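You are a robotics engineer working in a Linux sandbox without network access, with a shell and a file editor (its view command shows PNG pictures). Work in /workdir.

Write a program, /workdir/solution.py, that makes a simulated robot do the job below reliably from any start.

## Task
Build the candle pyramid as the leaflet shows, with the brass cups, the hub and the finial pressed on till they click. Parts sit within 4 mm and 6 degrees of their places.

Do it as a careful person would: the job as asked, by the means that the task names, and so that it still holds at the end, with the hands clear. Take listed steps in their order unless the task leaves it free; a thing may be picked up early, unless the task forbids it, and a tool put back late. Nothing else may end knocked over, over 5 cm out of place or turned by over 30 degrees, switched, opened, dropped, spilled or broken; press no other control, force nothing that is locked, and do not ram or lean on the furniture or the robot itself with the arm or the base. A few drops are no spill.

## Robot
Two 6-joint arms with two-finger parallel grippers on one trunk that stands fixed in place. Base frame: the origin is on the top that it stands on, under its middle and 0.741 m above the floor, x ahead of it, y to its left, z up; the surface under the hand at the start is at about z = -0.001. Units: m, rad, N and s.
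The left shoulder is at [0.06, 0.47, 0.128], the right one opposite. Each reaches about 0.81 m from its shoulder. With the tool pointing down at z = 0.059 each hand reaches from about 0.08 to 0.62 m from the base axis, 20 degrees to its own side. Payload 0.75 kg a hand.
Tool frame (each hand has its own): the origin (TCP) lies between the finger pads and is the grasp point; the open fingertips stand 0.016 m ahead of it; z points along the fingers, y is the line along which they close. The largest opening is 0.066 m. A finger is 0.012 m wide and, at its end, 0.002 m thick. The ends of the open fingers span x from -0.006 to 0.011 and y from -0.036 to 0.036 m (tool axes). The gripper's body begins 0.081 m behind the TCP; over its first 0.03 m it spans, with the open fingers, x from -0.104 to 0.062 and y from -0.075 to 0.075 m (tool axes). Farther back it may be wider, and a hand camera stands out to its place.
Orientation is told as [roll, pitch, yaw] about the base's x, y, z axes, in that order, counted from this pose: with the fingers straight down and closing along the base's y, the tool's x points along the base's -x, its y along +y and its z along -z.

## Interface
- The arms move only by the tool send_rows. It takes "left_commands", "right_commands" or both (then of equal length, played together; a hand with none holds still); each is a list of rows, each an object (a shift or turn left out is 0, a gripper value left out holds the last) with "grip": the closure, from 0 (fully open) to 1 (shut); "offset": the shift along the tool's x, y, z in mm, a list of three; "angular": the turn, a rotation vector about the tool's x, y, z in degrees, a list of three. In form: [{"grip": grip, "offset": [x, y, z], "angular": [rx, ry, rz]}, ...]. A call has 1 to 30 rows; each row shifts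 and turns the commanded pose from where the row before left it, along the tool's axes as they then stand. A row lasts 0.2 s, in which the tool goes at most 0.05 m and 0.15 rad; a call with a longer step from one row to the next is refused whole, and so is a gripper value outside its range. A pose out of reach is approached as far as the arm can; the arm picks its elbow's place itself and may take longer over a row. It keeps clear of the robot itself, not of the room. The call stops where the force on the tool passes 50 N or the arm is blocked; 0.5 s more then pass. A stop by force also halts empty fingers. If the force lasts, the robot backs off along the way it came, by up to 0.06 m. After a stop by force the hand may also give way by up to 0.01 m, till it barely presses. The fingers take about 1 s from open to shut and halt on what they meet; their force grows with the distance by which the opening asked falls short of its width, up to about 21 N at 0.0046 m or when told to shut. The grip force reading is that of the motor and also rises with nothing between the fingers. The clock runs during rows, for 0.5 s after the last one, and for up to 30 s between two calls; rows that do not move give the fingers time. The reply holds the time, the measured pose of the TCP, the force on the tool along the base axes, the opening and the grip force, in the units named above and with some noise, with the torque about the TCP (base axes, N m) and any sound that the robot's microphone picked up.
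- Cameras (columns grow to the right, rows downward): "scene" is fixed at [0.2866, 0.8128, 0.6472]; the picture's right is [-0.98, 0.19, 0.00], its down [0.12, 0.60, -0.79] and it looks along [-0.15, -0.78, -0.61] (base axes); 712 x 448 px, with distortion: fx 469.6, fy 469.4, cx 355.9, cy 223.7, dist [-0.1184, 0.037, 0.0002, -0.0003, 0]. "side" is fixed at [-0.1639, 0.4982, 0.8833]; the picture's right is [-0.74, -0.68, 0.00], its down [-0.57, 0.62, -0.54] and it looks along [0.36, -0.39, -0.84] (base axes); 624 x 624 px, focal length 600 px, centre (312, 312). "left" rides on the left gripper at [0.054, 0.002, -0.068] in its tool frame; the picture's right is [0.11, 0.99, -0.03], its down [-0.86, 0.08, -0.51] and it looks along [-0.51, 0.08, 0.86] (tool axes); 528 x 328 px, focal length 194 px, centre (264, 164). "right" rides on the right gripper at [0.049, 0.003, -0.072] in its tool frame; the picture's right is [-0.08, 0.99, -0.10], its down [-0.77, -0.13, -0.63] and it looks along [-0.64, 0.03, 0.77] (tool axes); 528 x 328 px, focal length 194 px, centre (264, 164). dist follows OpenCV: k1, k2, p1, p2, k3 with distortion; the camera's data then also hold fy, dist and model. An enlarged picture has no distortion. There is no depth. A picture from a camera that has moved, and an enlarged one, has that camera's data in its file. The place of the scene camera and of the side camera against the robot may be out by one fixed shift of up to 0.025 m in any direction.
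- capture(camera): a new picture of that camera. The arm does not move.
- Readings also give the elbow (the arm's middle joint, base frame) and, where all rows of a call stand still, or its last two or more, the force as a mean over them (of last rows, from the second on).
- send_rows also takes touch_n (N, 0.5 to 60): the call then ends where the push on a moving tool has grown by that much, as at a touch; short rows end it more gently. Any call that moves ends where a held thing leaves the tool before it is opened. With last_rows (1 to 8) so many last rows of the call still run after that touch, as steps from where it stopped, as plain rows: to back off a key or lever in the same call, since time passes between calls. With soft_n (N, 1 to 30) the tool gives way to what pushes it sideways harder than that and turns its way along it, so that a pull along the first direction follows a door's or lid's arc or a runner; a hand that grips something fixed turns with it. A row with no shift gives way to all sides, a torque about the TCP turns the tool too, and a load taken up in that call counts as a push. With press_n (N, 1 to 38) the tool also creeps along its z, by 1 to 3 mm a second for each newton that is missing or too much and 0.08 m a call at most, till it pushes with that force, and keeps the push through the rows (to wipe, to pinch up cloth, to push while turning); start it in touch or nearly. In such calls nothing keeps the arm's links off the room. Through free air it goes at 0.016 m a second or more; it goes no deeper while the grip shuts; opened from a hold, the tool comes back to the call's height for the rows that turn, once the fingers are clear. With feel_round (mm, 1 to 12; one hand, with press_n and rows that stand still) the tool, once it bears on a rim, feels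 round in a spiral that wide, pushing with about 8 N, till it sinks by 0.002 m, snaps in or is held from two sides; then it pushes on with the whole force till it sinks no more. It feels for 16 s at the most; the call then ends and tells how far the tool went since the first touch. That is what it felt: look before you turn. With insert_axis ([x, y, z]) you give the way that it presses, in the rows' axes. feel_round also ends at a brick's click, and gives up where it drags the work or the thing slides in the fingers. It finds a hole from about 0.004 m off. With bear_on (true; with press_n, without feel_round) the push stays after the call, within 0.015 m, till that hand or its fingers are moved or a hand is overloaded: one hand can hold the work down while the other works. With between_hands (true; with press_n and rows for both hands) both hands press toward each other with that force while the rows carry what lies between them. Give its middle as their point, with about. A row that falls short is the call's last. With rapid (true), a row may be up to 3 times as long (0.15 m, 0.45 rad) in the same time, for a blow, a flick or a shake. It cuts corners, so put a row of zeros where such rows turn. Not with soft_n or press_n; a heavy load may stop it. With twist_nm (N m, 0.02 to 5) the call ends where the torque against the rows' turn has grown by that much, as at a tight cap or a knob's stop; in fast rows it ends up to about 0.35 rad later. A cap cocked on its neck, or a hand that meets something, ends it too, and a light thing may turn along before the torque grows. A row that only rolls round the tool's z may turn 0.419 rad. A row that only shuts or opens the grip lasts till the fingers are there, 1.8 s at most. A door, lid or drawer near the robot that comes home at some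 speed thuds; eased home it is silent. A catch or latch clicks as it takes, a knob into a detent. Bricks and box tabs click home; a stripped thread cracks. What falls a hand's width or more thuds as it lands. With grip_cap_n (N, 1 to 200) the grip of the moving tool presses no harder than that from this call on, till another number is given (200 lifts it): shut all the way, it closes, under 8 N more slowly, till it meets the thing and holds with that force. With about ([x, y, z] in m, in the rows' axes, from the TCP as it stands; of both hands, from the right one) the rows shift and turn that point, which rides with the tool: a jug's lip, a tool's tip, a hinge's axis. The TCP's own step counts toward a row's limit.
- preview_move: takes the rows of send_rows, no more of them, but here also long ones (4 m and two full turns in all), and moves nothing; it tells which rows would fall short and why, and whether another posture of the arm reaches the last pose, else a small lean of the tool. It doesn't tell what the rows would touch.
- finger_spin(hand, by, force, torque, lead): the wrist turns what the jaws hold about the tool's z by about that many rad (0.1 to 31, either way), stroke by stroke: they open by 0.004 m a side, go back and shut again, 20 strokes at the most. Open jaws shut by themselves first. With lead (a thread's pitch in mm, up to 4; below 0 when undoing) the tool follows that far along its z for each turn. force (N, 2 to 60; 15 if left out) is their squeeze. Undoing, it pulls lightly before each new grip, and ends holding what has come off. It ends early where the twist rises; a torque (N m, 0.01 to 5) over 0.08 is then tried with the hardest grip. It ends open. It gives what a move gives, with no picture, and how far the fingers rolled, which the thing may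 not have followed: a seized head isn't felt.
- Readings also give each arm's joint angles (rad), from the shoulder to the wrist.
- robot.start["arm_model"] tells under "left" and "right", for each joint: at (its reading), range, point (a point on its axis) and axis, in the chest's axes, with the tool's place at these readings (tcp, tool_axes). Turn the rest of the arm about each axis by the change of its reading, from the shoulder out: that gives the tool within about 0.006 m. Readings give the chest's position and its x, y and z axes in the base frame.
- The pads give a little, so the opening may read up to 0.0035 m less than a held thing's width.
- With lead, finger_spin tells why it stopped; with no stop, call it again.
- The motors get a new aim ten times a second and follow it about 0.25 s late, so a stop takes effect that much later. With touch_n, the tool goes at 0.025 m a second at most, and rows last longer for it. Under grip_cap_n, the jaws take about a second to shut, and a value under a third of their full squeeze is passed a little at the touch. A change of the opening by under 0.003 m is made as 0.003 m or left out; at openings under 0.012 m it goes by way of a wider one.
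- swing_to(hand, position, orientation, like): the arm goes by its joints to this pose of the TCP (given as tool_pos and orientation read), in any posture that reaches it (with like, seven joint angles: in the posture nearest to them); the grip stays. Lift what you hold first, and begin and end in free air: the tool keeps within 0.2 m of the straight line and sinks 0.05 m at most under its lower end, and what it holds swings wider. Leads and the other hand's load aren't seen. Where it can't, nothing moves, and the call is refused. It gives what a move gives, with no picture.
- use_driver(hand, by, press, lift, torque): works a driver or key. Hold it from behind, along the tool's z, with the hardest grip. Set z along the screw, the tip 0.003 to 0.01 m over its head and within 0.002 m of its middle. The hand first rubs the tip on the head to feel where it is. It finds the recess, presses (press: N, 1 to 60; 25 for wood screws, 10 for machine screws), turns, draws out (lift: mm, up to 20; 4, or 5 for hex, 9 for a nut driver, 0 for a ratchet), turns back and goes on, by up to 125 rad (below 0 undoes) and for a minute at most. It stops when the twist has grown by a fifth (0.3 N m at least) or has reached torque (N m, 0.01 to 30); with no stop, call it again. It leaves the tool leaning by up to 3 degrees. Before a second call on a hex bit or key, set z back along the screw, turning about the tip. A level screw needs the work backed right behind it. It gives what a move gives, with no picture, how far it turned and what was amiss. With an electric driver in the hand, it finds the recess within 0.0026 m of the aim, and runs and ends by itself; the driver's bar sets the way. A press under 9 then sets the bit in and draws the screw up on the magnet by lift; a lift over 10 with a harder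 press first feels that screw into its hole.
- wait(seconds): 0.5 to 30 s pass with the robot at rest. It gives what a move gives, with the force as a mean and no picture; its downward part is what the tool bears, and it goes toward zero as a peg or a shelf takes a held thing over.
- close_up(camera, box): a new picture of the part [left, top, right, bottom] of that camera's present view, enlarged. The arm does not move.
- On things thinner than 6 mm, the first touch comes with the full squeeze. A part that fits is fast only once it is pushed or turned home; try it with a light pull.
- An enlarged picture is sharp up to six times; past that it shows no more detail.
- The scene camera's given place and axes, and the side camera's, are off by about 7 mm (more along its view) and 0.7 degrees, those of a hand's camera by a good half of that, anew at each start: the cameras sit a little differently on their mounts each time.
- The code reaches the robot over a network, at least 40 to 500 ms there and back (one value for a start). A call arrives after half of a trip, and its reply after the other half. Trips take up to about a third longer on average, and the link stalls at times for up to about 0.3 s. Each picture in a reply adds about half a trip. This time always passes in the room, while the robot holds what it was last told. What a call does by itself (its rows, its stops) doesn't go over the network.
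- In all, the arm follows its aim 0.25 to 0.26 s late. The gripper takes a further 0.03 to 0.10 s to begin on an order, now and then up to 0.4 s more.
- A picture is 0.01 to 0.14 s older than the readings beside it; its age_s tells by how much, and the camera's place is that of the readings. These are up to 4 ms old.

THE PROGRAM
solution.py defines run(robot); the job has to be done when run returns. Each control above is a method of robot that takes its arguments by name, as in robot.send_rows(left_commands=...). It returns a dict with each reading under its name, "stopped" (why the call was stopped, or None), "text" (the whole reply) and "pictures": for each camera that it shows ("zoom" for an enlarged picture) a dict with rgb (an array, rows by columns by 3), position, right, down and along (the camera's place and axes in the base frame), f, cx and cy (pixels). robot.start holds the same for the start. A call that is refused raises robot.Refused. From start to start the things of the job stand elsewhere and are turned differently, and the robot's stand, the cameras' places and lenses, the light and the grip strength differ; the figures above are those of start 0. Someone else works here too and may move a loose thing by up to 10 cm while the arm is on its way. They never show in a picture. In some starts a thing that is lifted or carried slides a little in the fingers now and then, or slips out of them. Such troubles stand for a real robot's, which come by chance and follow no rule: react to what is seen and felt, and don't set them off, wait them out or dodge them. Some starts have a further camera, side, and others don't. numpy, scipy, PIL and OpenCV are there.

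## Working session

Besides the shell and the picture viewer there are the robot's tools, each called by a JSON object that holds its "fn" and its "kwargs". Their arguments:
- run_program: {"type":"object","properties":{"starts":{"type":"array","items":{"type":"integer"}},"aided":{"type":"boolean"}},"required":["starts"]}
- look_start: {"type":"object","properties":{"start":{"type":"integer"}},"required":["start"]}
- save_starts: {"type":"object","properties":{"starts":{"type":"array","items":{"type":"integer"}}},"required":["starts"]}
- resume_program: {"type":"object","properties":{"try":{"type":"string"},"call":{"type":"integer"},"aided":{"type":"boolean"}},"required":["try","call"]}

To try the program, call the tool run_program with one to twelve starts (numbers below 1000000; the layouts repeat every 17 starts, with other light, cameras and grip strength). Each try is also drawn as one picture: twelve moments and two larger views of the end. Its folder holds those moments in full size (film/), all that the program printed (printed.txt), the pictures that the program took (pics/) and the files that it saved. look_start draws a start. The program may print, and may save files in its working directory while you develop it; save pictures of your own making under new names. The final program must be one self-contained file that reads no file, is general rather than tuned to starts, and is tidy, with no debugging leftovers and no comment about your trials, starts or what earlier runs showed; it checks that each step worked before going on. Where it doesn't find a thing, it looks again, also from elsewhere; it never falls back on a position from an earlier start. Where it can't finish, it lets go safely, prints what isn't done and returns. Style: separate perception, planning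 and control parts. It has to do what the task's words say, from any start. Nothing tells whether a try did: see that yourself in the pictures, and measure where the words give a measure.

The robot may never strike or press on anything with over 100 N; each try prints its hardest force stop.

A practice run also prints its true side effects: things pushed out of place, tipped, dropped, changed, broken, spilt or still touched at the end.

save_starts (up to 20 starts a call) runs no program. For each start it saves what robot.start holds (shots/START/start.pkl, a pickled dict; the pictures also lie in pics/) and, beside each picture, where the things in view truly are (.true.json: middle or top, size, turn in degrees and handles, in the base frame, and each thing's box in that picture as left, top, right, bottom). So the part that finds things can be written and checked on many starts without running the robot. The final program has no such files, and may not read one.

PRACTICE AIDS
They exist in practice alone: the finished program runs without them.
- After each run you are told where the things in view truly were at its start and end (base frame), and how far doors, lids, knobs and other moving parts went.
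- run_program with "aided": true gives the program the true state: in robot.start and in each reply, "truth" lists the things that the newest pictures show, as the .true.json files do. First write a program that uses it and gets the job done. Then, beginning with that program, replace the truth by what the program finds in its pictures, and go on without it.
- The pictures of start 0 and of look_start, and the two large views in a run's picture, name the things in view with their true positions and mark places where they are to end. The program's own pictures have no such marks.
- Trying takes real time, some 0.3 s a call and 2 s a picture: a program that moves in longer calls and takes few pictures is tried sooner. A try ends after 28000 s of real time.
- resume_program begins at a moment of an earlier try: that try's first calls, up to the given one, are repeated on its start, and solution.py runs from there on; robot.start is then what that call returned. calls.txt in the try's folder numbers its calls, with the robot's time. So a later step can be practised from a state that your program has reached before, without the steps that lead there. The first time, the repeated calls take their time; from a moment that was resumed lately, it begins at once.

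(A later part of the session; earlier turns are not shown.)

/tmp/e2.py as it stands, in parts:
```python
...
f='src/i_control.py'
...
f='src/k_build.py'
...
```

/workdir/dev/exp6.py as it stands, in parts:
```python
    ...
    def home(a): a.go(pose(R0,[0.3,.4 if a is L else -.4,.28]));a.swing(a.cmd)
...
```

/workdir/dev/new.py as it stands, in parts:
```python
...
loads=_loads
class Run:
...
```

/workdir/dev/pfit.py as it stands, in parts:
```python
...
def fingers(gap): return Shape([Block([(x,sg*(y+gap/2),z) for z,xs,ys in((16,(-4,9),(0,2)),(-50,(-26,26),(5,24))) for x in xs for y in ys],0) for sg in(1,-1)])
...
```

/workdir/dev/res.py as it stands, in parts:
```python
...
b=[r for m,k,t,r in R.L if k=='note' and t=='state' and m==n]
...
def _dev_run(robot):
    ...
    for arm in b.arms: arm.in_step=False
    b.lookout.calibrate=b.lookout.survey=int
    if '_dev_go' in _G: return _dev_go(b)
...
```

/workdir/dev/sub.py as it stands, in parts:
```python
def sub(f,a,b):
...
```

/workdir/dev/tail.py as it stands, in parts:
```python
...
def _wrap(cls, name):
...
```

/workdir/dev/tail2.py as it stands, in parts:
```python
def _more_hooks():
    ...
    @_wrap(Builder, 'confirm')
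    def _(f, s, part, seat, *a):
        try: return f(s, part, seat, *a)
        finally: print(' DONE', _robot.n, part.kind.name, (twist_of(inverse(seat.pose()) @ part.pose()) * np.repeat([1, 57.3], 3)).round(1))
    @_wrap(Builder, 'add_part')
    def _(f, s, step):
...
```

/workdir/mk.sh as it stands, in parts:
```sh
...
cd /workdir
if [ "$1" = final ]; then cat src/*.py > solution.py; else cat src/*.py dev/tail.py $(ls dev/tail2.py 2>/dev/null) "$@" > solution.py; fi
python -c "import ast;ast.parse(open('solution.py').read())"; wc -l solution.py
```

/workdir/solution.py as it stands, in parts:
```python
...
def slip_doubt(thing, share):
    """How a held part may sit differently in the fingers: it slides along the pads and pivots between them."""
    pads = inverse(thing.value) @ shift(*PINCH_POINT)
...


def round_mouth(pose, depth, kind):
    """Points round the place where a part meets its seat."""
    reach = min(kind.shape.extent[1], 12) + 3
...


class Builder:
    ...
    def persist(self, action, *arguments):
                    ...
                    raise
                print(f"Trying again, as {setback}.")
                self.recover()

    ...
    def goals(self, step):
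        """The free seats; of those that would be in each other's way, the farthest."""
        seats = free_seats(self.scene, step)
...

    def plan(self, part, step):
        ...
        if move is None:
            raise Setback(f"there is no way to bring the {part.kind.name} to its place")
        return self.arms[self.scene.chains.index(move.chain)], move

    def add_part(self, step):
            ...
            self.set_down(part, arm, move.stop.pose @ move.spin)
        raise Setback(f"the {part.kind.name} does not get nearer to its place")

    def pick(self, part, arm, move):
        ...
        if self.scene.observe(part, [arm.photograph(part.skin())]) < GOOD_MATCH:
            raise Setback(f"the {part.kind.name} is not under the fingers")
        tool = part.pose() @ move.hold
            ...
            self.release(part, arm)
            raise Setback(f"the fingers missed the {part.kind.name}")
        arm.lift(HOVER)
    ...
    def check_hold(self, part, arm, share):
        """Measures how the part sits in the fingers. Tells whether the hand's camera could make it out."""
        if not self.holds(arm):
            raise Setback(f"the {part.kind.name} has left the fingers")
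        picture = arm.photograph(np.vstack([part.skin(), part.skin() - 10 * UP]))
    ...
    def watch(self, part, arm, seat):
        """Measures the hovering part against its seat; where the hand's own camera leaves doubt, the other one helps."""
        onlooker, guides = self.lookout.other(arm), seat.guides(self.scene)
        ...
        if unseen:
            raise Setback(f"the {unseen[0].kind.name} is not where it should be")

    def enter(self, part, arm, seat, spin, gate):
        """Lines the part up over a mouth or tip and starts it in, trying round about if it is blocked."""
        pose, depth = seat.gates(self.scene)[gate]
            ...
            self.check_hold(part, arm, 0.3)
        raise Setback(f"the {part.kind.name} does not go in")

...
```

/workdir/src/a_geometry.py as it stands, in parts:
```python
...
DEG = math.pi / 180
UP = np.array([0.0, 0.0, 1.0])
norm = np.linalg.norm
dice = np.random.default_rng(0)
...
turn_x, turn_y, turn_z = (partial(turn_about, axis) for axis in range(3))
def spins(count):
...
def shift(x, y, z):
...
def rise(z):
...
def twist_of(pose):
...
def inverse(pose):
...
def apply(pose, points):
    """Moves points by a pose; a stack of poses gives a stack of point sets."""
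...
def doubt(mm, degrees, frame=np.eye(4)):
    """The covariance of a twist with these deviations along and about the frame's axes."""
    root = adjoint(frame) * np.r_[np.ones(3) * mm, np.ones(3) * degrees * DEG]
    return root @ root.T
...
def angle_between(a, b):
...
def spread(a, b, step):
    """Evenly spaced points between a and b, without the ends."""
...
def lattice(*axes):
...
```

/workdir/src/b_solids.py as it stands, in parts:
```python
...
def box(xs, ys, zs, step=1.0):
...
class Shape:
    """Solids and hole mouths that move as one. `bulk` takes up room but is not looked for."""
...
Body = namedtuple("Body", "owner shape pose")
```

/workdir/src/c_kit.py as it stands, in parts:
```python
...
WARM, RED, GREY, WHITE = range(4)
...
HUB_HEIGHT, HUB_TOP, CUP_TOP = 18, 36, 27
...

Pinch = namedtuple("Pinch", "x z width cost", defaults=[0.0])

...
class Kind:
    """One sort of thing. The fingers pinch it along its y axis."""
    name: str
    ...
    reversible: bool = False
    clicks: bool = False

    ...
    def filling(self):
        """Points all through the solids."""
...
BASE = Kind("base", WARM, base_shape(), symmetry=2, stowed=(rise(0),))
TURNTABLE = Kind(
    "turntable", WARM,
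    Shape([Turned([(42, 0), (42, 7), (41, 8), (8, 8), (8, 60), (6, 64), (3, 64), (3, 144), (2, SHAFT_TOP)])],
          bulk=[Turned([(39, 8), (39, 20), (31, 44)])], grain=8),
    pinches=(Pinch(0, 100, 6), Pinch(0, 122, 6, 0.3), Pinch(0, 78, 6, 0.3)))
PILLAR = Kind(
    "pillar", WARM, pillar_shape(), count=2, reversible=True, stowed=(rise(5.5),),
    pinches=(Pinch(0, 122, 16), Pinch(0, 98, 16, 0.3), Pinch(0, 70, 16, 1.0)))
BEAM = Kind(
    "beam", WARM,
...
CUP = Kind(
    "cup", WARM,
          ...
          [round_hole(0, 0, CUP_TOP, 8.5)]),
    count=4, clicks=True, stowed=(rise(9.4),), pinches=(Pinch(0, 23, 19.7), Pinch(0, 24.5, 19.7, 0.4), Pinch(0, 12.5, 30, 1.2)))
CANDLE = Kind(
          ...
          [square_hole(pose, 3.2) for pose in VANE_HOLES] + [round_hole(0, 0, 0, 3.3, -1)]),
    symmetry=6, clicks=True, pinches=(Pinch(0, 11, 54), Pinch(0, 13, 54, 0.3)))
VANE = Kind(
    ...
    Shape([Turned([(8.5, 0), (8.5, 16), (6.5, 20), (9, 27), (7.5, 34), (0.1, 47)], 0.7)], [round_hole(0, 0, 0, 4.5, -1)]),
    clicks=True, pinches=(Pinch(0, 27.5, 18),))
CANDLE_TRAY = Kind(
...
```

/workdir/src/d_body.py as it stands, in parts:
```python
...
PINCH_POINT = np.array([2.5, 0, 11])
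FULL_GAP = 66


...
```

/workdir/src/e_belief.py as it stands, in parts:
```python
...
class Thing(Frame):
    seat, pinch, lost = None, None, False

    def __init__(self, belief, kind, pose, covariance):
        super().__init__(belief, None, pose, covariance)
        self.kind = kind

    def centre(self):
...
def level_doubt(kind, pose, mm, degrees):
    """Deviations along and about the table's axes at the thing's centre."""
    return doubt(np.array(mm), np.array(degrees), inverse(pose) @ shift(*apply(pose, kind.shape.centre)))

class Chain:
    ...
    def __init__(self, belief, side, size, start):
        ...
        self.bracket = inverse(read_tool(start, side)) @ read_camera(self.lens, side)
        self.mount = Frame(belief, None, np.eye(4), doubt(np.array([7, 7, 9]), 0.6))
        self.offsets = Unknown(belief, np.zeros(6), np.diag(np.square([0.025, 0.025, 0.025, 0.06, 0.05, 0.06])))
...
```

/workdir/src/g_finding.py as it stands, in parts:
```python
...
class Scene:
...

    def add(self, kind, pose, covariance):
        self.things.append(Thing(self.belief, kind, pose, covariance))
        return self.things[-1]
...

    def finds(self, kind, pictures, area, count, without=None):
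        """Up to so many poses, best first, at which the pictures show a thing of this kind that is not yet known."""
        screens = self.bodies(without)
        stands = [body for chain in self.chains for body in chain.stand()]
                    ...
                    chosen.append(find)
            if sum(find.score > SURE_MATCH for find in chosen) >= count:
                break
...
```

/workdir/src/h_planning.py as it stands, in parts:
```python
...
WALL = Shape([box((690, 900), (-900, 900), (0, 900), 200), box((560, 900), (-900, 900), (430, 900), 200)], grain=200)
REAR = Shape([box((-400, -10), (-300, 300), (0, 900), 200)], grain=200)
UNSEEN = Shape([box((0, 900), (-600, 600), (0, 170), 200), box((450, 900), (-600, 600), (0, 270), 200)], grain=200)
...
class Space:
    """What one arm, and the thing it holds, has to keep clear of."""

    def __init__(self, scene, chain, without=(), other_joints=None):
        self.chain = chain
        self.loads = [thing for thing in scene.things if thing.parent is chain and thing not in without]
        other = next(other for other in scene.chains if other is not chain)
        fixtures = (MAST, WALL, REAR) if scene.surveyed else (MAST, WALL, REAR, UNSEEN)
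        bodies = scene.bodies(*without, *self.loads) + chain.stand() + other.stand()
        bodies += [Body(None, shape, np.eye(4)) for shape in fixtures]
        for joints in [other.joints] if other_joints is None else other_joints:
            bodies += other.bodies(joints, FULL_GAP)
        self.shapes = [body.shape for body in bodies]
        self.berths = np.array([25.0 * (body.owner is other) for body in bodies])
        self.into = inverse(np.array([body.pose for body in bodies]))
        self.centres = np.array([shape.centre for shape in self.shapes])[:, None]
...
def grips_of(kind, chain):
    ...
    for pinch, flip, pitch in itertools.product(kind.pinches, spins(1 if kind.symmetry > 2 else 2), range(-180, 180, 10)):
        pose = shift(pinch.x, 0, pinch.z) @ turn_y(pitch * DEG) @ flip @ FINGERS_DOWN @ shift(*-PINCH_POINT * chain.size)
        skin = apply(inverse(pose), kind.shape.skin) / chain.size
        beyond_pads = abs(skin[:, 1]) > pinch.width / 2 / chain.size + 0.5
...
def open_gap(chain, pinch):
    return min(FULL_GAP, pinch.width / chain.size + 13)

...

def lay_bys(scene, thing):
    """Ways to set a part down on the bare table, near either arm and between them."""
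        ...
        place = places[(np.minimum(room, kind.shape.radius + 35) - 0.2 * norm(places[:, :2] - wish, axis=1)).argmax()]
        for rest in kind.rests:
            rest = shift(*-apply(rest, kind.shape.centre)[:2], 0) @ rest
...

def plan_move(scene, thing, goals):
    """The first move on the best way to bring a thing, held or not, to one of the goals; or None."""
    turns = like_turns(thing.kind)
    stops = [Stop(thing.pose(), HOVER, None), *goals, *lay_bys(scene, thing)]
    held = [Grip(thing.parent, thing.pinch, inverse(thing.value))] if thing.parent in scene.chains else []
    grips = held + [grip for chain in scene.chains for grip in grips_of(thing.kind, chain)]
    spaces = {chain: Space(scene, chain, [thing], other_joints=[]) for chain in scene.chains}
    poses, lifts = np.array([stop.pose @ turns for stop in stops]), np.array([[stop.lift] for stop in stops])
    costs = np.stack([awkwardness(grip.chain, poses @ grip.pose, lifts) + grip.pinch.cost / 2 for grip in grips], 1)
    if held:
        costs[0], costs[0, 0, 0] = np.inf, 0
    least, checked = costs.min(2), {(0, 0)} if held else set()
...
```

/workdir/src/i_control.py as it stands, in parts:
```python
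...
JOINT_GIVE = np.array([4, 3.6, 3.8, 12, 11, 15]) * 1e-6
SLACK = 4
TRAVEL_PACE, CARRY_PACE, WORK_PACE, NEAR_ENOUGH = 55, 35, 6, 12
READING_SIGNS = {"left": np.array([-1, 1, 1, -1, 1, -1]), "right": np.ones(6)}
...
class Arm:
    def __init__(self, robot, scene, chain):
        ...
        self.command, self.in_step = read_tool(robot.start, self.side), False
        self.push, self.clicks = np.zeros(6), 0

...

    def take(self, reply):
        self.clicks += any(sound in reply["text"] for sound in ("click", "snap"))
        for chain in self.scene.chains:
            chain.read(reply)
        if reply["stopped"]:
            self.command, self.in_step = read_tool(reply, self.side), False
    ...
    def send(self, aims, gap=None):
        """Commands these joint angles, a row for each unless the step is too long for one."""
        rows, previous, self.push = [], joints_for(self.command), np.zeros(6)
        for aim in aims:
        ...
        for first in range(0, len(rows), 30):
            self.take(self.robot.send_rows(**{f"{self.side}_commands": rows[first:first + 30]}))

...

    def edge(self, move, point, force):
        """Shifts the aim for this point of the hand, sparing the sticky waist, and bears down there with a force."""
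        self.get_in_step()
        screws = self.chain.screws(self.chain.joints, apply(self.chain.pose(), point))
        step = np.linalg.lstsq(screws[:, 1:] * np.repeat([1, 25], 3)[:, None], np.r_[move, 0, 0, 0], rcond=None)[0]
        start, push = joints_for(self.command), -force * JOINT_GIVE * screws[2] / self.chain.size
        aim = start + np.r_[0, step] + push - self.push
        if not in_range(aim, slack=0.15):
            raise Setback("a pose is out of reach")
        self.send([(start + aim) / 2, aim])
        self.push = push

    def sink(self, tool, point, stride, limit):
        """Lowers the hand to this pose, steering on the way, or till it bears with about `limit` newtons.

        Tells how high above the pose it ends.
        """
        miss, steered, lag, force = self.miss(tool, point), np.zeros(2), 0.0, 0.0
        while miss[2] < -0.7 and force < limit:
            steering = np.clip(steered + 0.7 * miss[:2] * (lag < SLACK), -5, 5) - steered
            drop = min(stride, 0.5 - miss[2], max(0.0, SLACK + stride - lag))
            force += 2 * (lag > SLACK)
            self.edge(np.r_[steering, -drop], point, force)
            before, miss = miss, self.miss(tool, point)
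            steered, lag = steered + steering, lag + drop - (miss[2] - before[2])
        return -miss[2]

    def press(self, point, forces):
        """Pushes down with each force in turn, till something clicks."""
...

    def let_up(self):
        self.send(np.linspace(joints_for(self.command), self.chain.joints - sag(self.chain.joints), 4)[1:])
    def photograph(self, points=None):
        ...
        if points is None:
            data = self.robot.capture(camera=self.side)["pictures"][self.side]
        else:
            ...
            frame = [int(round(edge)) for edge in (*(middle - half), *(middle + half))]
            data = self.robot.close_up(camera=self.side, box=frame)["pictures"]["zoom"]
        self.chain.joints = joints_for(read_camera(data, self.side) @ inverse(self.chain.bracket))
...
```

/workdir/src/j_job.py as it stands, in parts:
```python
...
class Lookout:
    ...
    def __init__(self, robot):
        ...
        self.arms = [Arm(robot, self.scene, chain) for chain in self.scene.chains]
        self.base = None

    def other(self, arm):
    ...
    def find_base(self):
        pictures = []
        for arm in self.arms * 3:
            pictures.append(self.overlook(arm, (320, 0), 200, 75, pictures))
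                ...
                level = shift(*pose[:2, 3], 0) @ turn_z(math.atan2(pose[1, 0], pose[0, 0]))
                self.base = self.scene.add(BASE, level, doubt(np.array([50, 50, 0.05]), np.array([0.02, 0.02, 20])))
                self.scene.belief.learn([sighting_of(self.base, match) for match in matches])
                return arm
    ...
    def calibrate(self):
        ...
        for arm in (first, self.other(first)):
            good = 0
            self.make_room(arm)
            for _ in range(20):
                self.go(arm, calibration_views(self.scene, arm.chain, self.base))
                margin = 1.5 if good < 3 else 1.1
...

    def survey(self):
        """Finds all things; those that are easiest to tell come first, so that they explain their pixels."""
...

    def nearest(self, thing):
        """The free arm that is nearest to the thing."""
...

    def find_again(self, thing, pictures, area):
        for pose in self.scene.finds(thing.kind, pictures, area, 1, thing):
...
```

```bash
cd /workdir && cat dev/sub.py && python - <<'E'
import sys;sys.path.insert(0,'dev')
from sub import sub
import re
# kit
sub('src/c_kit.py','Pinch = namedtuple("Pinch", "x z width cost", defaults=[0.0])',
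'''# Where the fingers take a part, opened by `spare` more than its width. They close along its y axis, rolled about x.
Pinch = namedtuple("Pinch", "x z width cost spare roll", defaults=[0.0, 13, 0])
# Where the fingertips, this far apart, press a part home.
Crown = namedtuple("Crown", "z gap")''')
sub('src/c_kit.py','"""One sort of thing. The fingers pinch it along its y axis."""','"""One sort of thing. Those with a crown click home."""')
sub('src/c_kit.py','    clicks: bool = False','    crown: Crown = None')
sub('src/c_kit.py','''    count=4, clicks=True, stowed=(rise(9.4),), pinches=(Pinch(0, 23, 19.7), Pinch(0, 24.5, 19.7, 0.4), Pinch(0, 12.5, 30, 1.2)))''',
'''    count=4, stowed=(rise(9.4),), crown=Crown(CUP_TOP, 15),
    pinches=(Pinch(0, 23, 19.7), Pinch(0, 24.5, 19.7, 0.5, spare=8), Pinch(0, 12.5, 30, 1.2, spare=8)))''')
sub('src/c_kit.py','symmetry=6, clicks=True, pinches','symmetry=6, crown=Crown(HUB_HEIGHT, 16), pinches')
sub('src/c_kit.py','''    clicks=True, pinches=(Pinch(0, 27.5, 18),))''','''    crown=Crown(40, 8), pinches=(Pinch(0, 27.5, 18), Pinch(0, 27.5, 18, 1, spare=7), Pinch(0, 23.5, 47, 2, roll=90)))''')
# planning
sub('src/h_planning.py','REAR = Shape([box((-400, -10), (-300, 300)','REAR = Shape([box((-400, -22), (-288, 288)')
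sub('src/h_planning.py','''    """What one arm, and the thing it holds, has to keep clear of."""

    def __init__(self, scene, chain, without=(), other_joints=None):
        self.chain = chain
        self.loads = [thing for thing in scene.things if thing.parent is chain and thing not in without]
''','''    """What one arm, and the thing it holds, has to keep clear of.

    For work on a part, that part and the other arm are left out, and there has to be room to travel off.
    """

    def __init__(self, scene, chain, part=None):
        self.chain = chain
        self.loads = [thing for thing in scene.things if thing.parent is chain and thing is not part]
''')
sub('src/h_planning.py','''        bodies = scene.bodies(*without, *self.loads) + chain.stand() + other.stand()
        bodies += [Body(None, shape, np.eye(4)) for shape in fixtures]
        for joints in [other.joints] if other_joints is None else other_joints:
            bodies += other.bodies(joints, FULL_GAP)
        self.shapes = [body.shape for body in bodies]
        self.berths = np.array([25.0 * (body.owner is other) for body in bodies])
''','''        bodies = scene.bodies(part, *self.loads) + chain.stand() + other.stand()
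        shunned = [Body(None, shape, np.eye(4)) for shape in fixtures]
        if not part:
            bodies, shunned = bodies + shunned, other.bodies(other.joints, FULL_GAP)
        self.berths = np.repeat([0.0, 8 if part else 25], [len(bodies), len(shunned)])
        bodies += shunned
        self.shapes = [body.shape for body in bodies]
''')
sub('src/h_planning.py','''        pose = shift(pinch.x, 0, pinch.z) @ turn_y(pitch * DEG) @ flip @ FINGERS_DOWN @ shift(*-PINCH_POINT * chain.size)
''','''        pose = shift(pinch.x, 0, pinch.z) @ turn_x(pinch.roll * DEG) @ turn_y(pitch * DEG) @ flip @ FINGERS_DOWN
        pose = pose @ shift(*-PINCH_POINT * chain.size)
''')
sub('src/h_planning.py','pinch.width / chain.size + 13)','pinch.width / chain.size + pinch.spare)')
sub('src/h_planning.py','Space(scene, chain, [thing], other_joints=[])','Space(scene, chain, thing)')
sub('src/h_planning.py','''def plan_move(scene, thing, goals):
    """The first move on the best way to bring a thing, held or not, to one of the goals; or None."""
    turns = like_turns(thing.kind)
    stops = [Stop(thing.pose(), HOVER, None),''','''def lift_for(kind):
    """How far a part has to rise to be clear of any seat it may be in."""
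    return max(HOVER, *(step.depth + 8 for step in STEPS if step.kind is kind))


def plan_move(scene, thing, goals):
    """The first move on the best way to bring a thing, held or not, to one of the goals; or None.

    The more setbacks the thing has met with, the more the choice is left to chance.
    """
    turns = like_turns(thing.kind)
    stops = [Stop(thing.pose(), lift_for(thing.kind), None),''')
sub('src/h_planning.py','''    if held:
        costs[0]''','''    costs += 0.3 * max(0, thing.setbacks - 1) * (dice.random(costs.shape[:2] + (1,)) + dice.random(len(turns)))
    if held:
        costs[0]''')
sub('src/e_belief.py','seat, pinch, lost = None, None, False','seat, pinch, lost, setbacks = None, None, False, 0')
# finding
sub('src/g_finding.py','''    def add(self, kind''','''    def with_riders(self, thing):
        """The thing and all that is built on it."""
        return [thing] + [rider for other in self.things if other.parent is thing for rider in self.with_riders(other)]

    def add(self, kind''')
sub('src/g_finding.py','''    def finds(self, kind, pictures, area, count, without=None):''','''    def respin(self, thing, pictures, count):
        """Picks, of so many turns about its axis, the one at which the thing and its riders match the pictures."""
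        riders, pose = self.with_riders(thing), thing.pose()
        screens, places = self.bodies(*riders), [inverse(pose) @ rider.pose() for rider in riders]

        def score(spin):
            outlines = [outline for rider, place in zip(riders, places)
                        for outline in outlines_of(rider.kind.shape, pose @ spin @ place, pictures, screens, 3.0)]
            return sum(outline.scores(np.zeros((1, 6)), 2)[0] - 0.3 * outline.weights.sum() for outline in outlines)

        thing.put(thing.parent, pose @ max(spins(count), key=score), doubt(1, np.array([0.3, 0.3, 1.5])))

    def finds(self, kind, pictures, area, count, without=()):''')
sub('src/g_finding.py','screens = self.bodies(without)','screens = self.bodies(*without)')
sub('src/g_finding.py','if sum(find.score > SURE_MATCH for find in chosen) >= count:','if len(found) > count and sum(find.score > SURE_MATCH for find in chosen) >= count:')
# control
s=open('src/i_control.py').read()
a=s.index('    def edge(');b=s.index('    def let_up(')
s=s[:a]+'''    def edge(self, move, point, force):
        """Shifts the aim for this point of the hand, sparing the sticky waist, and bears down there by so much more."""
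        self.get_in_step()
        screws = self.chain.screws(self.chain.joints, apply(self.chain.pose(), point))
        step = np.linalg.lstsq(screws[:, 1:] * np.repeat([1, 25], 3)[:, None], np.r_[move, 0, 0, 0], rcond=None)[0]
        start = joints_for(self.command)
        aim = start + np.r_[0, step] - force * JOINT_GIVE * screws[2] / self.chain.size
        if not in_range(aim, slack=0.15):
            raise Setback("a pose is out of reach")
        self.send([(start + aim) / 2, aim])

    def sink(self, tool, point, stride, limit=TOUCH):
        """Lowers the hand to this pose, steering on the way, till it bears with `limit` newtons or something clicks.

        Tells how high above the pose it ends.
        """
        miss, steered, gained, pushed, clicks = self.miss(tool, point), np.zeros(2), 0.0, 0.0, self.clicks
        for _ in range(40):
            if miss[2] > -0.7 or self.bearing > limit or pushed > limit + 8 or self.clicks > clicks:
                break
            steering = np.clip(steered + 0.7 * miss[:2], -5, 5) - steered
            drop, push = (gained, 4) if self.bearing > TOUCH else (min(stride, 0.5 - miss[2]), 0)
            self.edge(np.r_[steering, -drop], point, push)
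            before, miss = miss, self.miss(tool, point)
            steered, gained, pushed = steered + steering, miss[2] - before[2], pushed + push
        return -miss[2]

'''+s[b:]
s=s.replace('SLACK = 4\n','TOUCH = 4.5\n').replace('self.push, self.clicks = np.zeros(6), 0','self.bearing, self.clicks = 0.0, 0')
s=s.replace('rows, previous, self.push = [], joints_for(self.command), np.zeros(6)','rows, previous = [], joints_for(self.command)')
s=s.replace('''        for chain in self.scene.chains:
            chain.read(reply)
''','''        self.bearing = reply[f"{self.side}_contact_force"][2]
        for chain in self.scene.chains:
            chain.read(reply)
''')
open('src/i_control.py','w').write(s)
E
python - <<'E'
import sys;sys.path.insert(0,'/workdir/dev')
from new import *
R=Run('020_start24')
for n,k,t,r in R.L:
    if n==954 and k=='send_rows': print(r['text'][:1200]);print(r.keys())
E
```

```text
def sub(f,a,b):
    f='/workdir/'+f; s=open(f).read(); assert s.count(a)==1,(f,a,s.count(a)); open(f,'w').write(s.replace(a,b))
t: 1791.1
left_tool_pos: [0.3783, 0.0459, 0.1561]
left_orientation: [1.386, 0.67, 2.405]
left_contact_force: [-1.6, 1.7, 0.3]
left_torque: [0.0, -0.03, -0.06]
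left_finger_gap: 0.0657
left_gripper_force: 0.2
left_joint angles: [0.546, 0.7, 0.0, 1.337, 1.408, 1.571, 1.991]
left_elbow: [0.2641, 0.3459, 0.319]
right_tool_pos: [0.2803, 0.0133, 0.1713]
right_orientation: [0.063, -0.173, 0.323]
right_contact_force: [0.2, -0.8, 11.3]
right_torque: [0.32, -0.04, 0.04]
right_finger_gap: 0.0522
right_gripper_force: 22.9
right_joint angles: [1.176, 0.511, 0.0, 1.035, -0.087, 1.435, 0.852]
right_elbow: [0.136, -0.286, 0.36]
right joints allow a turn about the tool's z of: [2.094, -3.84]
chest position: [-0.0001, 0.0, 0.128]
chest axes: [[1.0, 0.0, 0.0001], [0.0, 1.0, 0.0], [-0.0001, 0.0, 1.0]]
heard: snap
dict_keys(['stopped', 'text', 't', 'left_tool_pos', 'left_orientation', 'left_contact_force', 'left_torque', 'left_finger_gap', 'left_gripper_force', 'left_joint angles', 'left_elbow', 'right_tool_pos', 'right_orientation', 'right_contact_force', 'right_torque', 'right_finger_gap', 'right_gripper_force', 'right_joint angles', 'right_elbow', "right joints allow a turn about the tool's z of", 'chest position', 'chest axes', 'heard', 'pictures'])
```

```bash
cd /workdir && python - <<'E'
import sys;sys.path.insert(0,'dev')
from sub import sub
sub('src/d_body.py','FULL_GAP = 66\n','TIP_CORNERS = np.array([(-3.5, 0, 16), (8.5, 0, 16)])\nFULL_GAP = 66\n')
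sub('src/i_control.py','''    def take(self, reply):
        self.clicks += any(sound in reply["text"] for sound in ("click", "snap"))
''','''    def call(self, control, **arguments):
        try:
            return getattr(self.robot, control)(**arguments)
        except self.robot.Refused as refusal:
            self.in_step = False
            raise Setback(f"a call was refused: {refusal}") from refusal

    def take(self, reply):
        self.clicks += any(sound in str(reply.get("heard")) for sound in ("click", "snap"))
''')
sub('src/i_control.py','self.robot.send_rows(**','self.call("send_rows", **')
sub('src/i_control.py','self.robot.capture(camera','self.call("capture", camera')
sub('src/i_control.py','self.robot.close_up(camera','self.call("close_up", camera')
sub('src/h_planning.py','def lay_bys(scene, thing):','def lay_bys(scene, thing, rests):')
sub('src/h_planning.py','        for rest in kind.rests:','        for rest in rests:')
sub('src/h_planning.py','*lay_bys(scene, thing)]','*lay_bys(scene, thing, thing.kind.rests)]')
j='src/j_job.py'
sub(j,'        self.base = None\n','''        self.base = self.scene.add(BASE)
''')
sub(j,'''                self.base = self.scene.add(BASE, level, doubt(np.array([50, 50, 0.05]), np.array([0.02, 0.02, 20])))
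''','''                self.base.put(None, level, doubt((50, 50, 0.05), (0.02, 0.02, 20)))
''')
sub(j,'''        pictures = []
        for arm in self.arms * 3:''','''        pictures, self.base.lost = [], True
        for arm in self.arms * 3:''')
sub(j,'''            good = 0
            self.make_room(arm)
            for _ in range(20):
''','''            good = 0
            self.make_room(arm)
            for _ in range(18):
''')
s=open(j).read()
a=s.index('    def survey(');b=s.index('    def nearest(')
s=s[:a]+'''    def review(self):
        """Looks over the whole table and finds each loose thing that is lost or no longer where it was."""
        pictures = self.overview()
        for thing in self.scene.things:
            if thing.kind.colour == GREY and not thing.lost and not self.scene.still_there(thing, pictures):
                self.scene.locate([thing], pictures, WORK_AREA)
        for kind in dict.fromkeys(thing.kind for thing in self.scene.things if thing.lost):
            self.scene.locate([thing for thing in self.scene.of(kind) if thing.lost], pictures, WORK_AREA)

    def survey(self):
        """Finds all things; those that are easiest to tell come first, so that they explain their pixels."""
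        if self.scene.things == [self.base]:
            for kind in (leaflet_kind(self.scene.chains[0].size), VANE_TRAY, CANDLE_TRAY,
                         TURNTABLE, VANE, HUB, BEAM, PILLAR, CANDLE, FINIAL, CUP):
                for _ in range(kind.count):
                    self.scene.add(kind)
        self.review()
        for thing in self.scene.things:
            if thing.lost:
                raise Setback(f"a {thing.kind.name} is not to be seen")
        self.scene.surveyed = True

'''+s[b:]
a=s.index('    def find_again(')
s=s[:a]+'''    def seek(self, thing, half):
        """Looks for a lost thing in the square of this half width round its last place or, with None, everywhere."""
        if half is None:
            return self.review()
        pictures = []
        for _ in range(3):
            pictures.append(self.overlook(self.nearest(thing), thing.centre()[:2], half, 65, pictures))
        return self.scene.locate([thing], pictures, area_round(thing, half))

    def inspect(self, thing):
        """Measures where a loose thing is and gives the pictures. If it is gone, searches ever more widely."""
        for half in (130, 220, None, 0)[min(thing.setbacks // 2, 2):]:
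            if not thing.lost:
                thing.stir(1.5, 2)
                pictures = self.close_looks(self.nearest(thing), thing)
                match = self.scene.observe(thing, pictures)
                if match < SURE_MATCH and self.scene.locate([thing], pictures, area_round(thing, 40)):
                    match = self.scene.observe(thing, pictures)
                if match > (GOOD_MATCH + SURE_MATCH) / 2:
                    return pictures
            thing.lost = True
            if half != 0:
                self.seek(thing, half)
        raise Setback(f"the {thing.kind.name} is not to be seen")

    def check_pyramid(self):
        """Measures anew where the base stands and how the rotor is turned."""
        self.park()
        self.scene.respin(self.base, self.inspect(self.base), 8)
        for hub in self.scene.of(HUB):
            if hub.seat:
                self.scene.respin(hub, self.close_looks(self.nearest(hub), hub), 240)
'''
open(j,'w').write(s)
g='src/g_finding.py'
sub(g,'''    def add(self, kind, pose, covariance):
        self.things.append(Thing(self.belief, kind, pose, covariance))''','''    def add(self, kind):
        self.things.append(Thing(self.belief, kind))''')
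sub(g,'''doubt(1, np.array([0.3, 0.3, 1.5])))
''','''doubt(1, (0.3, 0.3, 1.5)))
        self.observe(thing, pictures)

    def still_there(self, thing, pictures):
        return refined(thing.kind, Find(0.6, thing.pose()), pictures, self.bodies(thing)).score > GOOD_MATCH
''')
open(g,'a').write('''
    def locate(self, things, pictures, area):
        """Finds things of one kind afresh; tells whether the pictures show them all."""
        kind, riders = things[0].kind, [rider for thing in things for rider in self.with_riders(thing)]
        poses = self.finds(kind, pictures, area, len(things), riders)
        for thing, pose in zip(things, poses):
            thing.put(None, pose, level_doubt(kind, pose, 2, 3))
        return len(poses) == len(things)
''')
e='src/e_belief.py'
sub(e,'''    def __init__(self, belief, kind, pose, covariance):
        super().__init__(belief, None, pose, covariance)
        self.kind = kind
''','''    def __init__(self, belief, kind):
        super().__init__(belief, None, np.eye(4), doubt(1, 1))
        self.kind, self.lost = kind, True

    def put(self, parent, pose, covariance):
        super().put(parent, pose, covariance)
        self.lost = False
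''')
sub(e,'doubt(np.array(mm), np.array(degrees), inv','doubt(mm, degrees, inv')
sub(e,'doubt(np.array([7, 7, 9]), 0.6)','doubt((7, 7, 9), 0.6)')
sub('src/a_geometry.py','np.r_[np.ones(3) * mm, np.ones(3) * degrees * DEG]','np.r_[np.ones(3) * mm, np.full(3, DEG) * degrees]')
E
cat > src/k_build.py <<'E'


# ======================================================================================
# The job: building.
# ======================================================================================

TRIES = 10
ENTRY_FORCE, PINCHED_FORCE, HARDEST_FORCE = 9, 26, 40
ENTRY_OFFSETS = ((0, 0), (0, 0), (1.2, 0), (-1.2, 0), (0, 1.2), (0, -1.2))
SEAT_TOLERANCE = np.array([3, 5 * DEG])


def slip_doubt(thing, share):
    """How a held part may sit differently in the fingers: it slides along the pads and pivots between them."""
    return share ** 2 * doubt((2, 0.5, 3), (1.5, 5, 1.5), inverse(thing.value) @ shift(*PINCH_POINT))


def round_mouth(pose, depth, kind):
    """Points round the place where a part meets its seat."""
    reach = min(kind.shape.extent[1], 12) + 3
    length = kind.shape.extent[0] if kind is BEAM else reach
    return apply(pose, lattice(np.linspace(-length, length, 3), (-reach, 0, reach), depth + np.array([1, 6, 12])))


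class Builder:
    def __init__(self, robot):
        self.lookout = Lookout(robot)
        self.scene, self.arms = self.lookout.scene, self.lookout.arms
        self.seat_in_doubt = False

    def build(self):
        self.persist(self.lookout.calibrate)
        self.persist(self.lookout.survey)
        for step in STEPS:
            while free_seats(self.scene, step):
                self.persist(self.add_part, step)

    def missing(self):
        return [step.kind.name for step in STEPS if sum(bool(part.seat) for part in self.scene.of(step.kind)) < step.kind.count]

    def persist(self, action, *arguments):
        for tries_left in reversed(range(TRIES)):
            try:
                self.recover()
                return action(*arguments)
            except Setback as setback:
                if not tries_left:
                    raise
                print(f"Trying again, as {setback}.")

    def recover(self):
        """Stops pushing, and gives up for lost what is no longer in the fingers."""
        for arm in self.arms:
            if arm.bearing > TOUCH:
                arm.let_up()
            if part := arm.load:
                arm.set_gap(0)
                if not self.holds(arm):
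                    part.put(None, part.pose(), doubt(5, 10))
                    part.lost = True

    def holds(self, arm):
        return -4.5 < arm.chain.gap - arm.load.pinch.width / arm.chain.size < 2.5 and arm.chain.gap > 2

    def goals(self, step):
        """The free seats; of those that would be in each other's way, the farthest."""
        seats = free_seats(self.scene, step)
        if step.kind is not VANE:
            seats = [max(seats, key=lambda seat: norm((seat.pose() - self.arms[0].chain.shoulder())[:2, 3]))]
        return [seat.stop() for seat in seats]

    def plan(self, part, step):
        move = plan_move(self.scene, part, self.goals(step))
        if move is None:
            raise Setback(f"there is no way to bring the {part.kind.name} to its place")
        return self.arms[self.scene.chains.index(move.chain)], move

    def add_part(self, step):
        loose = [part for part in self.scene.of(step.kind) if not part.seat]
        part = max(loose, key=lambda part: (part.parent is not None, part.lost, part.setbacks))
        try:
            if self.seat_in_doubt:
                self.lookout.check_pyramid()
                self.seat_in_doubt = False
            if part.setbacks % 3 == 2:
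                self.lay_aside()
            self.bring(part, step)
        except Setback:
            part.setbacks += 1
            raise

    def bring(self, part, step):
        """Brings a part to its seat, by way of the table where it needs another grip or the other hand."""
        for _ in range(5):
            if part.parent not in self.scene.chains:
                self.lookout.inspect(part)
                self.pick(part, *self.plan(part, step))
            arm, move = self.plan(part, step)
            if move.stop.seat:
                return self.fit_in(part, arm, move.stop.seat, move.spin)
            self.set_down(part, arm, move.stop.pose @ move.spin)
        raise Setback(f"the {part.kind.name} does not get nearer to its place")

    def pick(self, part, arm, move):
        self.lookout.go(arm, [arm.chain.solve(rise(HOVER) @ part.pose() @ move.hold)])
        arm.set_gap(open_gap(arm.chain, move.pinch))
        part.stir(0.7, 0.7)
        if self.scene.observe(part, [arm.photograph(part.skin())]) < GOOD_MATCH:
            raise Setback(f"the {part.kind.name} is not under the fingers")
        tool = part.pose() @ move.hold
        arm.slide(rise(9) @ tool)
        arm.sink(tool, PINCH_POINT, 2.5)
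        arm.set_gap(0)
        part.put(arm.chain, part.pose(), doubt(0.1, 0.1))
        part.pinch = move.pinch
        if not self.holds(arm):
            self.release(part, arm)
            raise Setback(f"the fingers missed the {part.kind.name}")
        arm.lift(lift_for(part.kind))
        self.check_hold(part, arm, 1)

    def check_hold(self, part, arm, share):
        """Measures how the part sits in the fingers. Tells whether the hand's camera could make it out."""
        if not self.holds(arm):
            raise Setback(f"the {part.kind.name} has left the fingers")
        picture = arm.photograph(np.vstack([part.skin(), part.skin() - 10 * UP]))
        for share in (share, 3):
            part.loosen(slip_doubt(part, share))
            if self.scene.observe(part, [picture]) > GOOD_MATCH:
                return True
        return False

    def release(self, part, arm):
        arm.let_up()
        part.put(None, part.pose(), level_doubt(part.kind, part.pose(), 2, 5))
        arm.set_gap(open_gap(arm.chain, part.pinch))
        arm.lift(HOVER)

    def set_down(self, part, arm, pose):
        self.lookout.go(arm, [arm.chain.solve(rise(HOVER) @ pose @ inverse(part.value))])
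        self.check_hold(part, arm, 0.5)
        tool, point = pose @ inverse(part.value), apply(part.value, part.kind.shape.centre)
        arm.slide(rise(4) @ tool)
        arm.sink(tool, point, 2.5)
        self.release(part, arm)

    def lay_aside(self, anyhow=False):
        """Sets down what the hands hold so that it rests or, if that may be anyhow, as it hangs."""
        for arm in self.arms:
            if part := arm.load:
                hanging = rise(-part.skin()[:, 2].min()) @ part.pose()
                moves = (plan_move(self.scene, part, list(lay_bys(self.scene, part, rests)))
                         for rests in [part.kind.rests, [hanging]][:1 + anyhow])
                if move := next(filter(None, moves), None):
                    self.set_down(part, arm, move.stop.pose @ move.spin)

    def watch(self, part, arm, seat):
        """Measures the hovering part against its seat; where the hand's own camera leaves doubt, the other one helps."""
        onlooker, guides = self.lookout.other(arm), seat.guides(self.scene)
        self.lookout.base.stir((1, 1, 0.7), (0.1, 0.1, 0.3))
        for guide in guides:
            guide.loosen(doubt(0.2, (0.3, 0.3, 8 if guide.kind is HUB else 0)) * (guide.kind is not BASE))
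        unseen = [] if self.check_hold(part, arm, 0.5) else [part]
        pictures = [arm.photograph(np.vstack([guide.skin() for guide in guides]))]
        unseen += [guide for guide in guides if self.scene.observe(guide, pictures) < GOOD_MATCH]
        for elevation in (40, 25):
            if unseen or max(self.scene.spread(part, guide) for guide in guides) > 0.7:
                mouth = round_mouth(*seat.gates(self.scene)[0], part.kind)
                with suppress(Setback):
                    self.lookout.face(onlooker, mouth, 110 + part.kind.shape.radius, elevation, pictures)
                    pictures.append(onlooker.photograph(np.vstack([mouth - 25 * UP, part.skin()])))
                    seen = [thing for thing in (*guides, part) if self.scene.observe(thing, pictures[-1:]) > GOOD_MATCH]
                    unseen = [thing for thing in unseen if thing not in seen]
        self.lookout.make_room(arm)
        if unseen:
            raise Setback(f"the {unseen[0].kind.name} is not where it should be")

    def enter(self, part, arm, seat, spin, gate):
        """Lines the part up over a mouth or tip and starts it in, trying round about if it is blocked."""
        pose, depth = seat.gates(self.scene)[gate]
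        for offset in ENTRY_OFFSETS:
            tool, tip = pose @ shift(*offset, depth) @ spin @ inverse(part.value), (part.value @ inverse(spin))[:3, 3]
            deepest = arm.chain.solve(rise(-depth) @ tool)[None]
            if not Space(self.scene, arm.chain, part).clearance(deepest, arm.chain.gap)[0] > -2.5:
                raise Setback(f"the {part.kind.name} sits badly in the fingers")
            arm.slide(rise(8) @ tool)
            if arm.sink(rise(-4) @ tool, tip, 2.5, ENTRY_FORCE) < 1.6:
                return
            arm.lift(12)
            self.check_hold(part, arm, 0.3)
        raise Setback(f"the {part.kind.name} does not go in")

    def fit_in(self, part, arm, seat, spin):
        self.lookout.go(arm, [arm.chain.solve(seat.pose() @ rise(seat.stop().lift) @ spin @ inverse(part.value))])
        self.seat_in_doubt, clicks = True, arm.clicks
        self.watch(part, arm, seat)
        for gate in range(len(seat.gates(self.scene))):
            self.enter(part, arm, seat, spin, gate)
        tool, tip = seat.gates(self.scene)[-1][0] @ spin @ inverse(part.value), (part.value @ inverse(spin))[:3, 3]
        if arm.clicks == clicks:
            arm.sink(rise(-5) @ tool, tip, 3, PINCHED_FORCE if part.kind.crown else ENTRY_FORCE)
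        self.release(part, arm)
        self.confirm(part, seat, spin, arm, clicks)
        part.seat, self.seat_in_doubt = seat, False

    def misfit(self, part, seat, spin, pictures):
        """Measures how far the part is from sitting right, in tolerances; infinite if it is not seen there."""
        place = seat.pose() @ spin
        part.put(seat.host, place, doubt((0.7, 0.7, 4), 3, inverse(spin)))
        if self.scene.observe(part, pictures) < GOOD_MATCH:
            return math.inf
        error = inverse(seat.pose()) @ part.pose() @ inverse(spin)
        return max((norm(error[:3, 3]), angle_between(error[:3, 2], UP)) / SEAT_TOLERANCE)

    def stamp(self, part, arm, place):
        """Presses a part home from above, with the lowest corners of the fingertips."""
        crown, hand = part.kind.crown, arm.chain.pose()
        corner = min(TIP_CORNERS * arm.chain.size, key=lambda point: apply(hand, point)[2])
        touching, home = (shift(*apply(pose, crown.z * UP) - apply(hand, corner)) @ hand for pose in (part.pose(), place))
        arm.slide(rise(12) @ touching)
        arm.set_gap(crown.gap)
        arm.sink(rise(-5) @ touching, corner, 2.5)
        arm.sink(rise(-10) @ home, corner, 2.5, HARDEST_FORCE)
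        arm.let_up()
        arm.set_gap(open_gap(arm.chain, part.pinch))
        arm.slide(hand)

    def confirm(self, part, seat, spin, arm, clicks):
        """Makes sure that the part just let go of sits right and, if it is one that clicks, has clicked."""
        misfit = self.misfit(part, seat, spin, [arm.photograph(part.skin())])
        for _ in range(3):
            if part.kind.crown and arm.clicks == clicks and misfit < 4:
                self.stamp(part, arm, seat.pose())
                misfit = self.misfit(part, seat, spin, [arm.photograph(part.skin())])
        if misfit > 1:
            with suppress(Setback):
                misfit = self.misfit(part, seat, spin, self.lookout.close_looks(arm, part))
        allowed = 1 if not part.kind.crown else 2 if arm.clicks > clicks else 0.3
        if misfit > allowed:
            part.put(None, part.pose(), level_doubt(part.kind, part.pose(), 2, 5))
            raise Setback(f"the {part.kind.name} does not sit right")


def run(robot):
    builder = Builder(robot)
    try:
        builder.build()
    except Setback as setback:
        print(f"Giving up, as {setback}. Not done: {', '.join(builder.missing())}.")
        with suppress(Setback):
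            builder.persist(builder.lay_aside, True)
    with suppress(Setback):
        builder.lookout.park()
E
python - <<'E'
import sys;sys.path.insert(0,'/workdir/dev')
from sub import sub
sub('dev/tail2.py',"    def _(f, s, part, seat, *a):\n        try: return f(s, part, seat, *a)\n        finally: print(' DONE', _robot.n, part.kind.name, (twist_of(inverse(seat.pose()) @ part.pose()) *","    def _(f, s, part, seat, spin, *a):\n        try: return f(s, part, seat, spin, *a)\n        finally: print(' DONE', _robot.n, part.kind.name, (twist_of(inverse(seat.pose()) @ part.pose() @ inverse(spin)) *")
sub('dev/tail2.py',"    @_wrap(Builder, 'add_part')","    @_wrap(Builder, 'stamp')\n    def _(f, s, *a):\n        print(' STAMP', _robot.n); return f(s, *a)\n    @_wrap(Builder, 'add_part')")
sub('dev/res.py',"    b.lookout.calibrate=","    b.seat_in_doubt=getattr(b,'seat_in_doubt',False)\n    for arm in b.arms: arm.bearing=0\n    b.lookout.calibrate=")
E
cd dev; cat sv.py; (python pl.py 0 8 7 &  python pl.py 1 2; wait)
```

```text
from new import *
import new,time
def survey(name,verbose=True):
    R=Run(name);n,(L,P)=next(R.notes('overview'))
    S=L.scene
    for c in S.chains: c.gain=balance([cv2.imread(R.files[p.n])[...,::-1] for p in P if p.chain is c])
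    for p in P:R.fill(p)
    return R,L,S,P
if __name__=='__main__':
  f=new.refined;sc={}
  def g(*a):
      r=f(*a);sc[r.pose.tobytes()]=r.score;return r
  new.refined=g
  for name in sys.argv[1:]:
    R,L,S,P=survey(name);t=time.time();o=[]
    for kind in (leaflet_kind(S.chains[0].size),CANDLE_TRAY,VANE_TRAY,TURNTABLE,VANE,HUB,BEAM,PILLAR,CANDLE,FINIAL,CUP):
        r=S.finds(kind,P,WORK_AREA,kind.count)
        for pose in r:S.add(kind,pose,level_doubt(kind,pose,2,3))
        o.append(kind.name[:6]+('' if len(r)==kind.count else ' MISSING')+' '+' '.join('%d/z%d/%d°'%(100*sc[p.tobytes()],apply(p, kind.shape.centre)[2],angle_between(p[:3, 2], UP) / DEG) if kind not in(VANE,CANDLE) else '%d'%(100*sc[p.tobytes()]) for p in r))
    print(name,'%.0fs'%(time.time()-t),'; '.join(o))
    B=S.bodies();S.surveyed=True;open(f'/workdir/dev/scenes/{int(name[9:])%17}.pkl','wb').write(new._dumps(L))
    sheet([draw(p,B,B) for p in P],f'/workdir/view/sv_{name}.png',3,1)
1 [529, 553] 4s TURN l10/10 PILL l20/20 l0/0 BEAM r0/0 CUP l41/40 l19/20 l19/20 l25/20 CAND l49/50 l1/0 l1/0 l1/0 HUB r10/10 VANE r13/10 r13/10 r27/30 r27/30 NONE NONE FINI r17/70
2 [498, 552] 5s TURN l0/0 PILL l10/10 l0/0 BEAM r13/20 CUP l32/30 l21/20 l20/20 l20/20 CAND l10/10 l1/0 l1/0 l1/0 HUB r10/10 VANE r12/10 r12/10 r28/30 r28/30 r38/40 NONE FINI r2/1> r19/70
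0 [522, 625] 4s TURN l0/0 PILL l20/20 l1/0 BEAM r2/0> l0/0 CUP l19/20 l19/20 l25/20 l14/20 CAND l16/20 l10/10 l0/0 l1/0 HUB r30/30 VANE r23/20 r37/40 NONE NONE NONE NONE FINI NONE
8 [578, 527] 5s TURN l20/20 PILL l30/30 l0/0 BEAM r4/10 CUP r27/30 l19/20 l19/20 l28/35> l25/20 CAND l1/0> r0/0 l20/20 l1/0 l0/0 HUB r10/10 VANE r13/10 r13/10 r13/10 r7/10 r17/20 r4/0 FINI NONE
7 [513, 526] 4s TURN l1/0 PILL l10/10 l0/0 BEAM r33/40 CUP l5/0> r20/20 l19/20 l16/20 l25/20 CAND l10/10 l1/0 l1/0 l1/0 HUB r10/10 VANE r12/10 r13/10 r13/10 r17/20 r17/20 r17/20 FINI r24/60
```

```bash
cd /workdir/dev; python - <<'E'
from new import *
for k in (VANE,FINIAL,BEAM,HUB,CUP,TURNTABLE,CANDLE,PILLAR): print(k.name,[ (r[2,:3].round(2).tolist()) for r in k.rests],k.filling.mean(0),len(k.filling))
for lay in (0,8):
    L=loads(open(f'scenes/{lay}.pkl','rb').read());S=L.scene;f=S.of(FINIAL)[0];print(f.pose()[:3,2:].round(2).T)
    for c in S.chains:
        G=list(grips_of(FINIAL,c));Sp=Space(S,c,f)
        for p in FINIAL.pinches:
            T=np.array([f.pose()@like_turns(FINIAL)@g.pose for g in G if g.pinch is p])
            if not len(T): print('no grips');continue
            a=awkwardness(c,T,25);ok=np.isfinite(a)
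            print(c.side,p,len(T),ok.sum(),ok.any() and Sp.clearance(c.solve(T[ok]),open_gap(c,p)).max().round(1))
E
```

```text
vane [[0.0, 0.22, -0.97], [0.0, 0.72, -0.7], [0.16, 0.99, 0.0], [0.16, -0.99, 0.0], [1.0, 0.0, 0.0]] [23.31  0.13 17.53] 754
finial [[-1.0, 0.0, 0.02], [0.0, 0.0, 1.0]] [ 0.04 -0.04 18.5 ] 8118
beam [[0.0, 0.0, 1.0], [0.0, 1.0, 0.0], [0.0, -1.0, 0.0], [0.0, 0.0, -1.0]] [ 0.08 -0.07  6.01] 15926
hub [[-0.59, 0.0, -0.81], [-1.0, 0.0, 0.0], [0.0, 0.0, 1.0]] [ 0.03 -0.01  9.11] 6680
cup [[-0.94, 0.0, -0.34], [-0.71, 0.0, 0.7], [0.0, 0.0, -1.0], [0.0, 0.0, 1.0]] [ 0.04 -0.04 16.47] 4181
turntable [[-0.96, 0.0, -0.28], [0.0, 0.0, 1.0]] [ 0.7  -0.61 12.3 ] 835
candle [[-1.0, 0.0, 0.0], [0.0, 0.0, 1.0]] [-0.07 -0.01 31.53] 9948
pillar [[-1.0, 0.0, 0.0]] [-0.05 -0.01 69.92] 10252
[[  -1.     -0.06    0.06]
 [ 286.59 -324.48    6.71]]
left Pinch(x=0, z=27.5, width=18, cost=0.0, spare=13, roll=0) 36 0 False
left Pinch(x=0, z=27.5, width=18, cost=1, spare=7, roll=0) 36 0 False
left Pinch(x=0, z=23.5, width=47, cost=2, spare=13, roll=90) 36 0 False
right Pinch(x=0, z=27.5, width=18, cost=0.0, spare=13, roll=0) 36 113 -4.2
right Pinch(x=0, z=27.5, width=18, cost=1, spare=7, roll=0) 36 113 -1.7
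right Pinch(x=0, z=23.5, width=47, cost=2, spare=13, roll=90) 36 324 -0.2
[[  -0.19   -0.98   -0.01]
 [ 176.66 -346.46   25.33]]
left Pinch(x=0, z=27.5, width=18, cost=0.0, spare=13, roll=0) 36 0 False
left Pinch(x=0, z=27.5, width=18, cost=1, spare=7, roll=0) 36 0 False
left Pinch(x=0, z=23.5, width=47, cost=2, spare=13, roll=90) 36 0 False
right Pinch(x=0, z=27.5, width=18, cost=0.0, spare=13, roll=0) 36 96 -0.9
right Pinch(x=0, z=27.5, width=18, cost=1, spare=7, roll=0) 36 96 -1.2
right Pinch(x=0, z=23.5, width=47, cost=2, spare=13, roll=90) 36 288 -2.8
```

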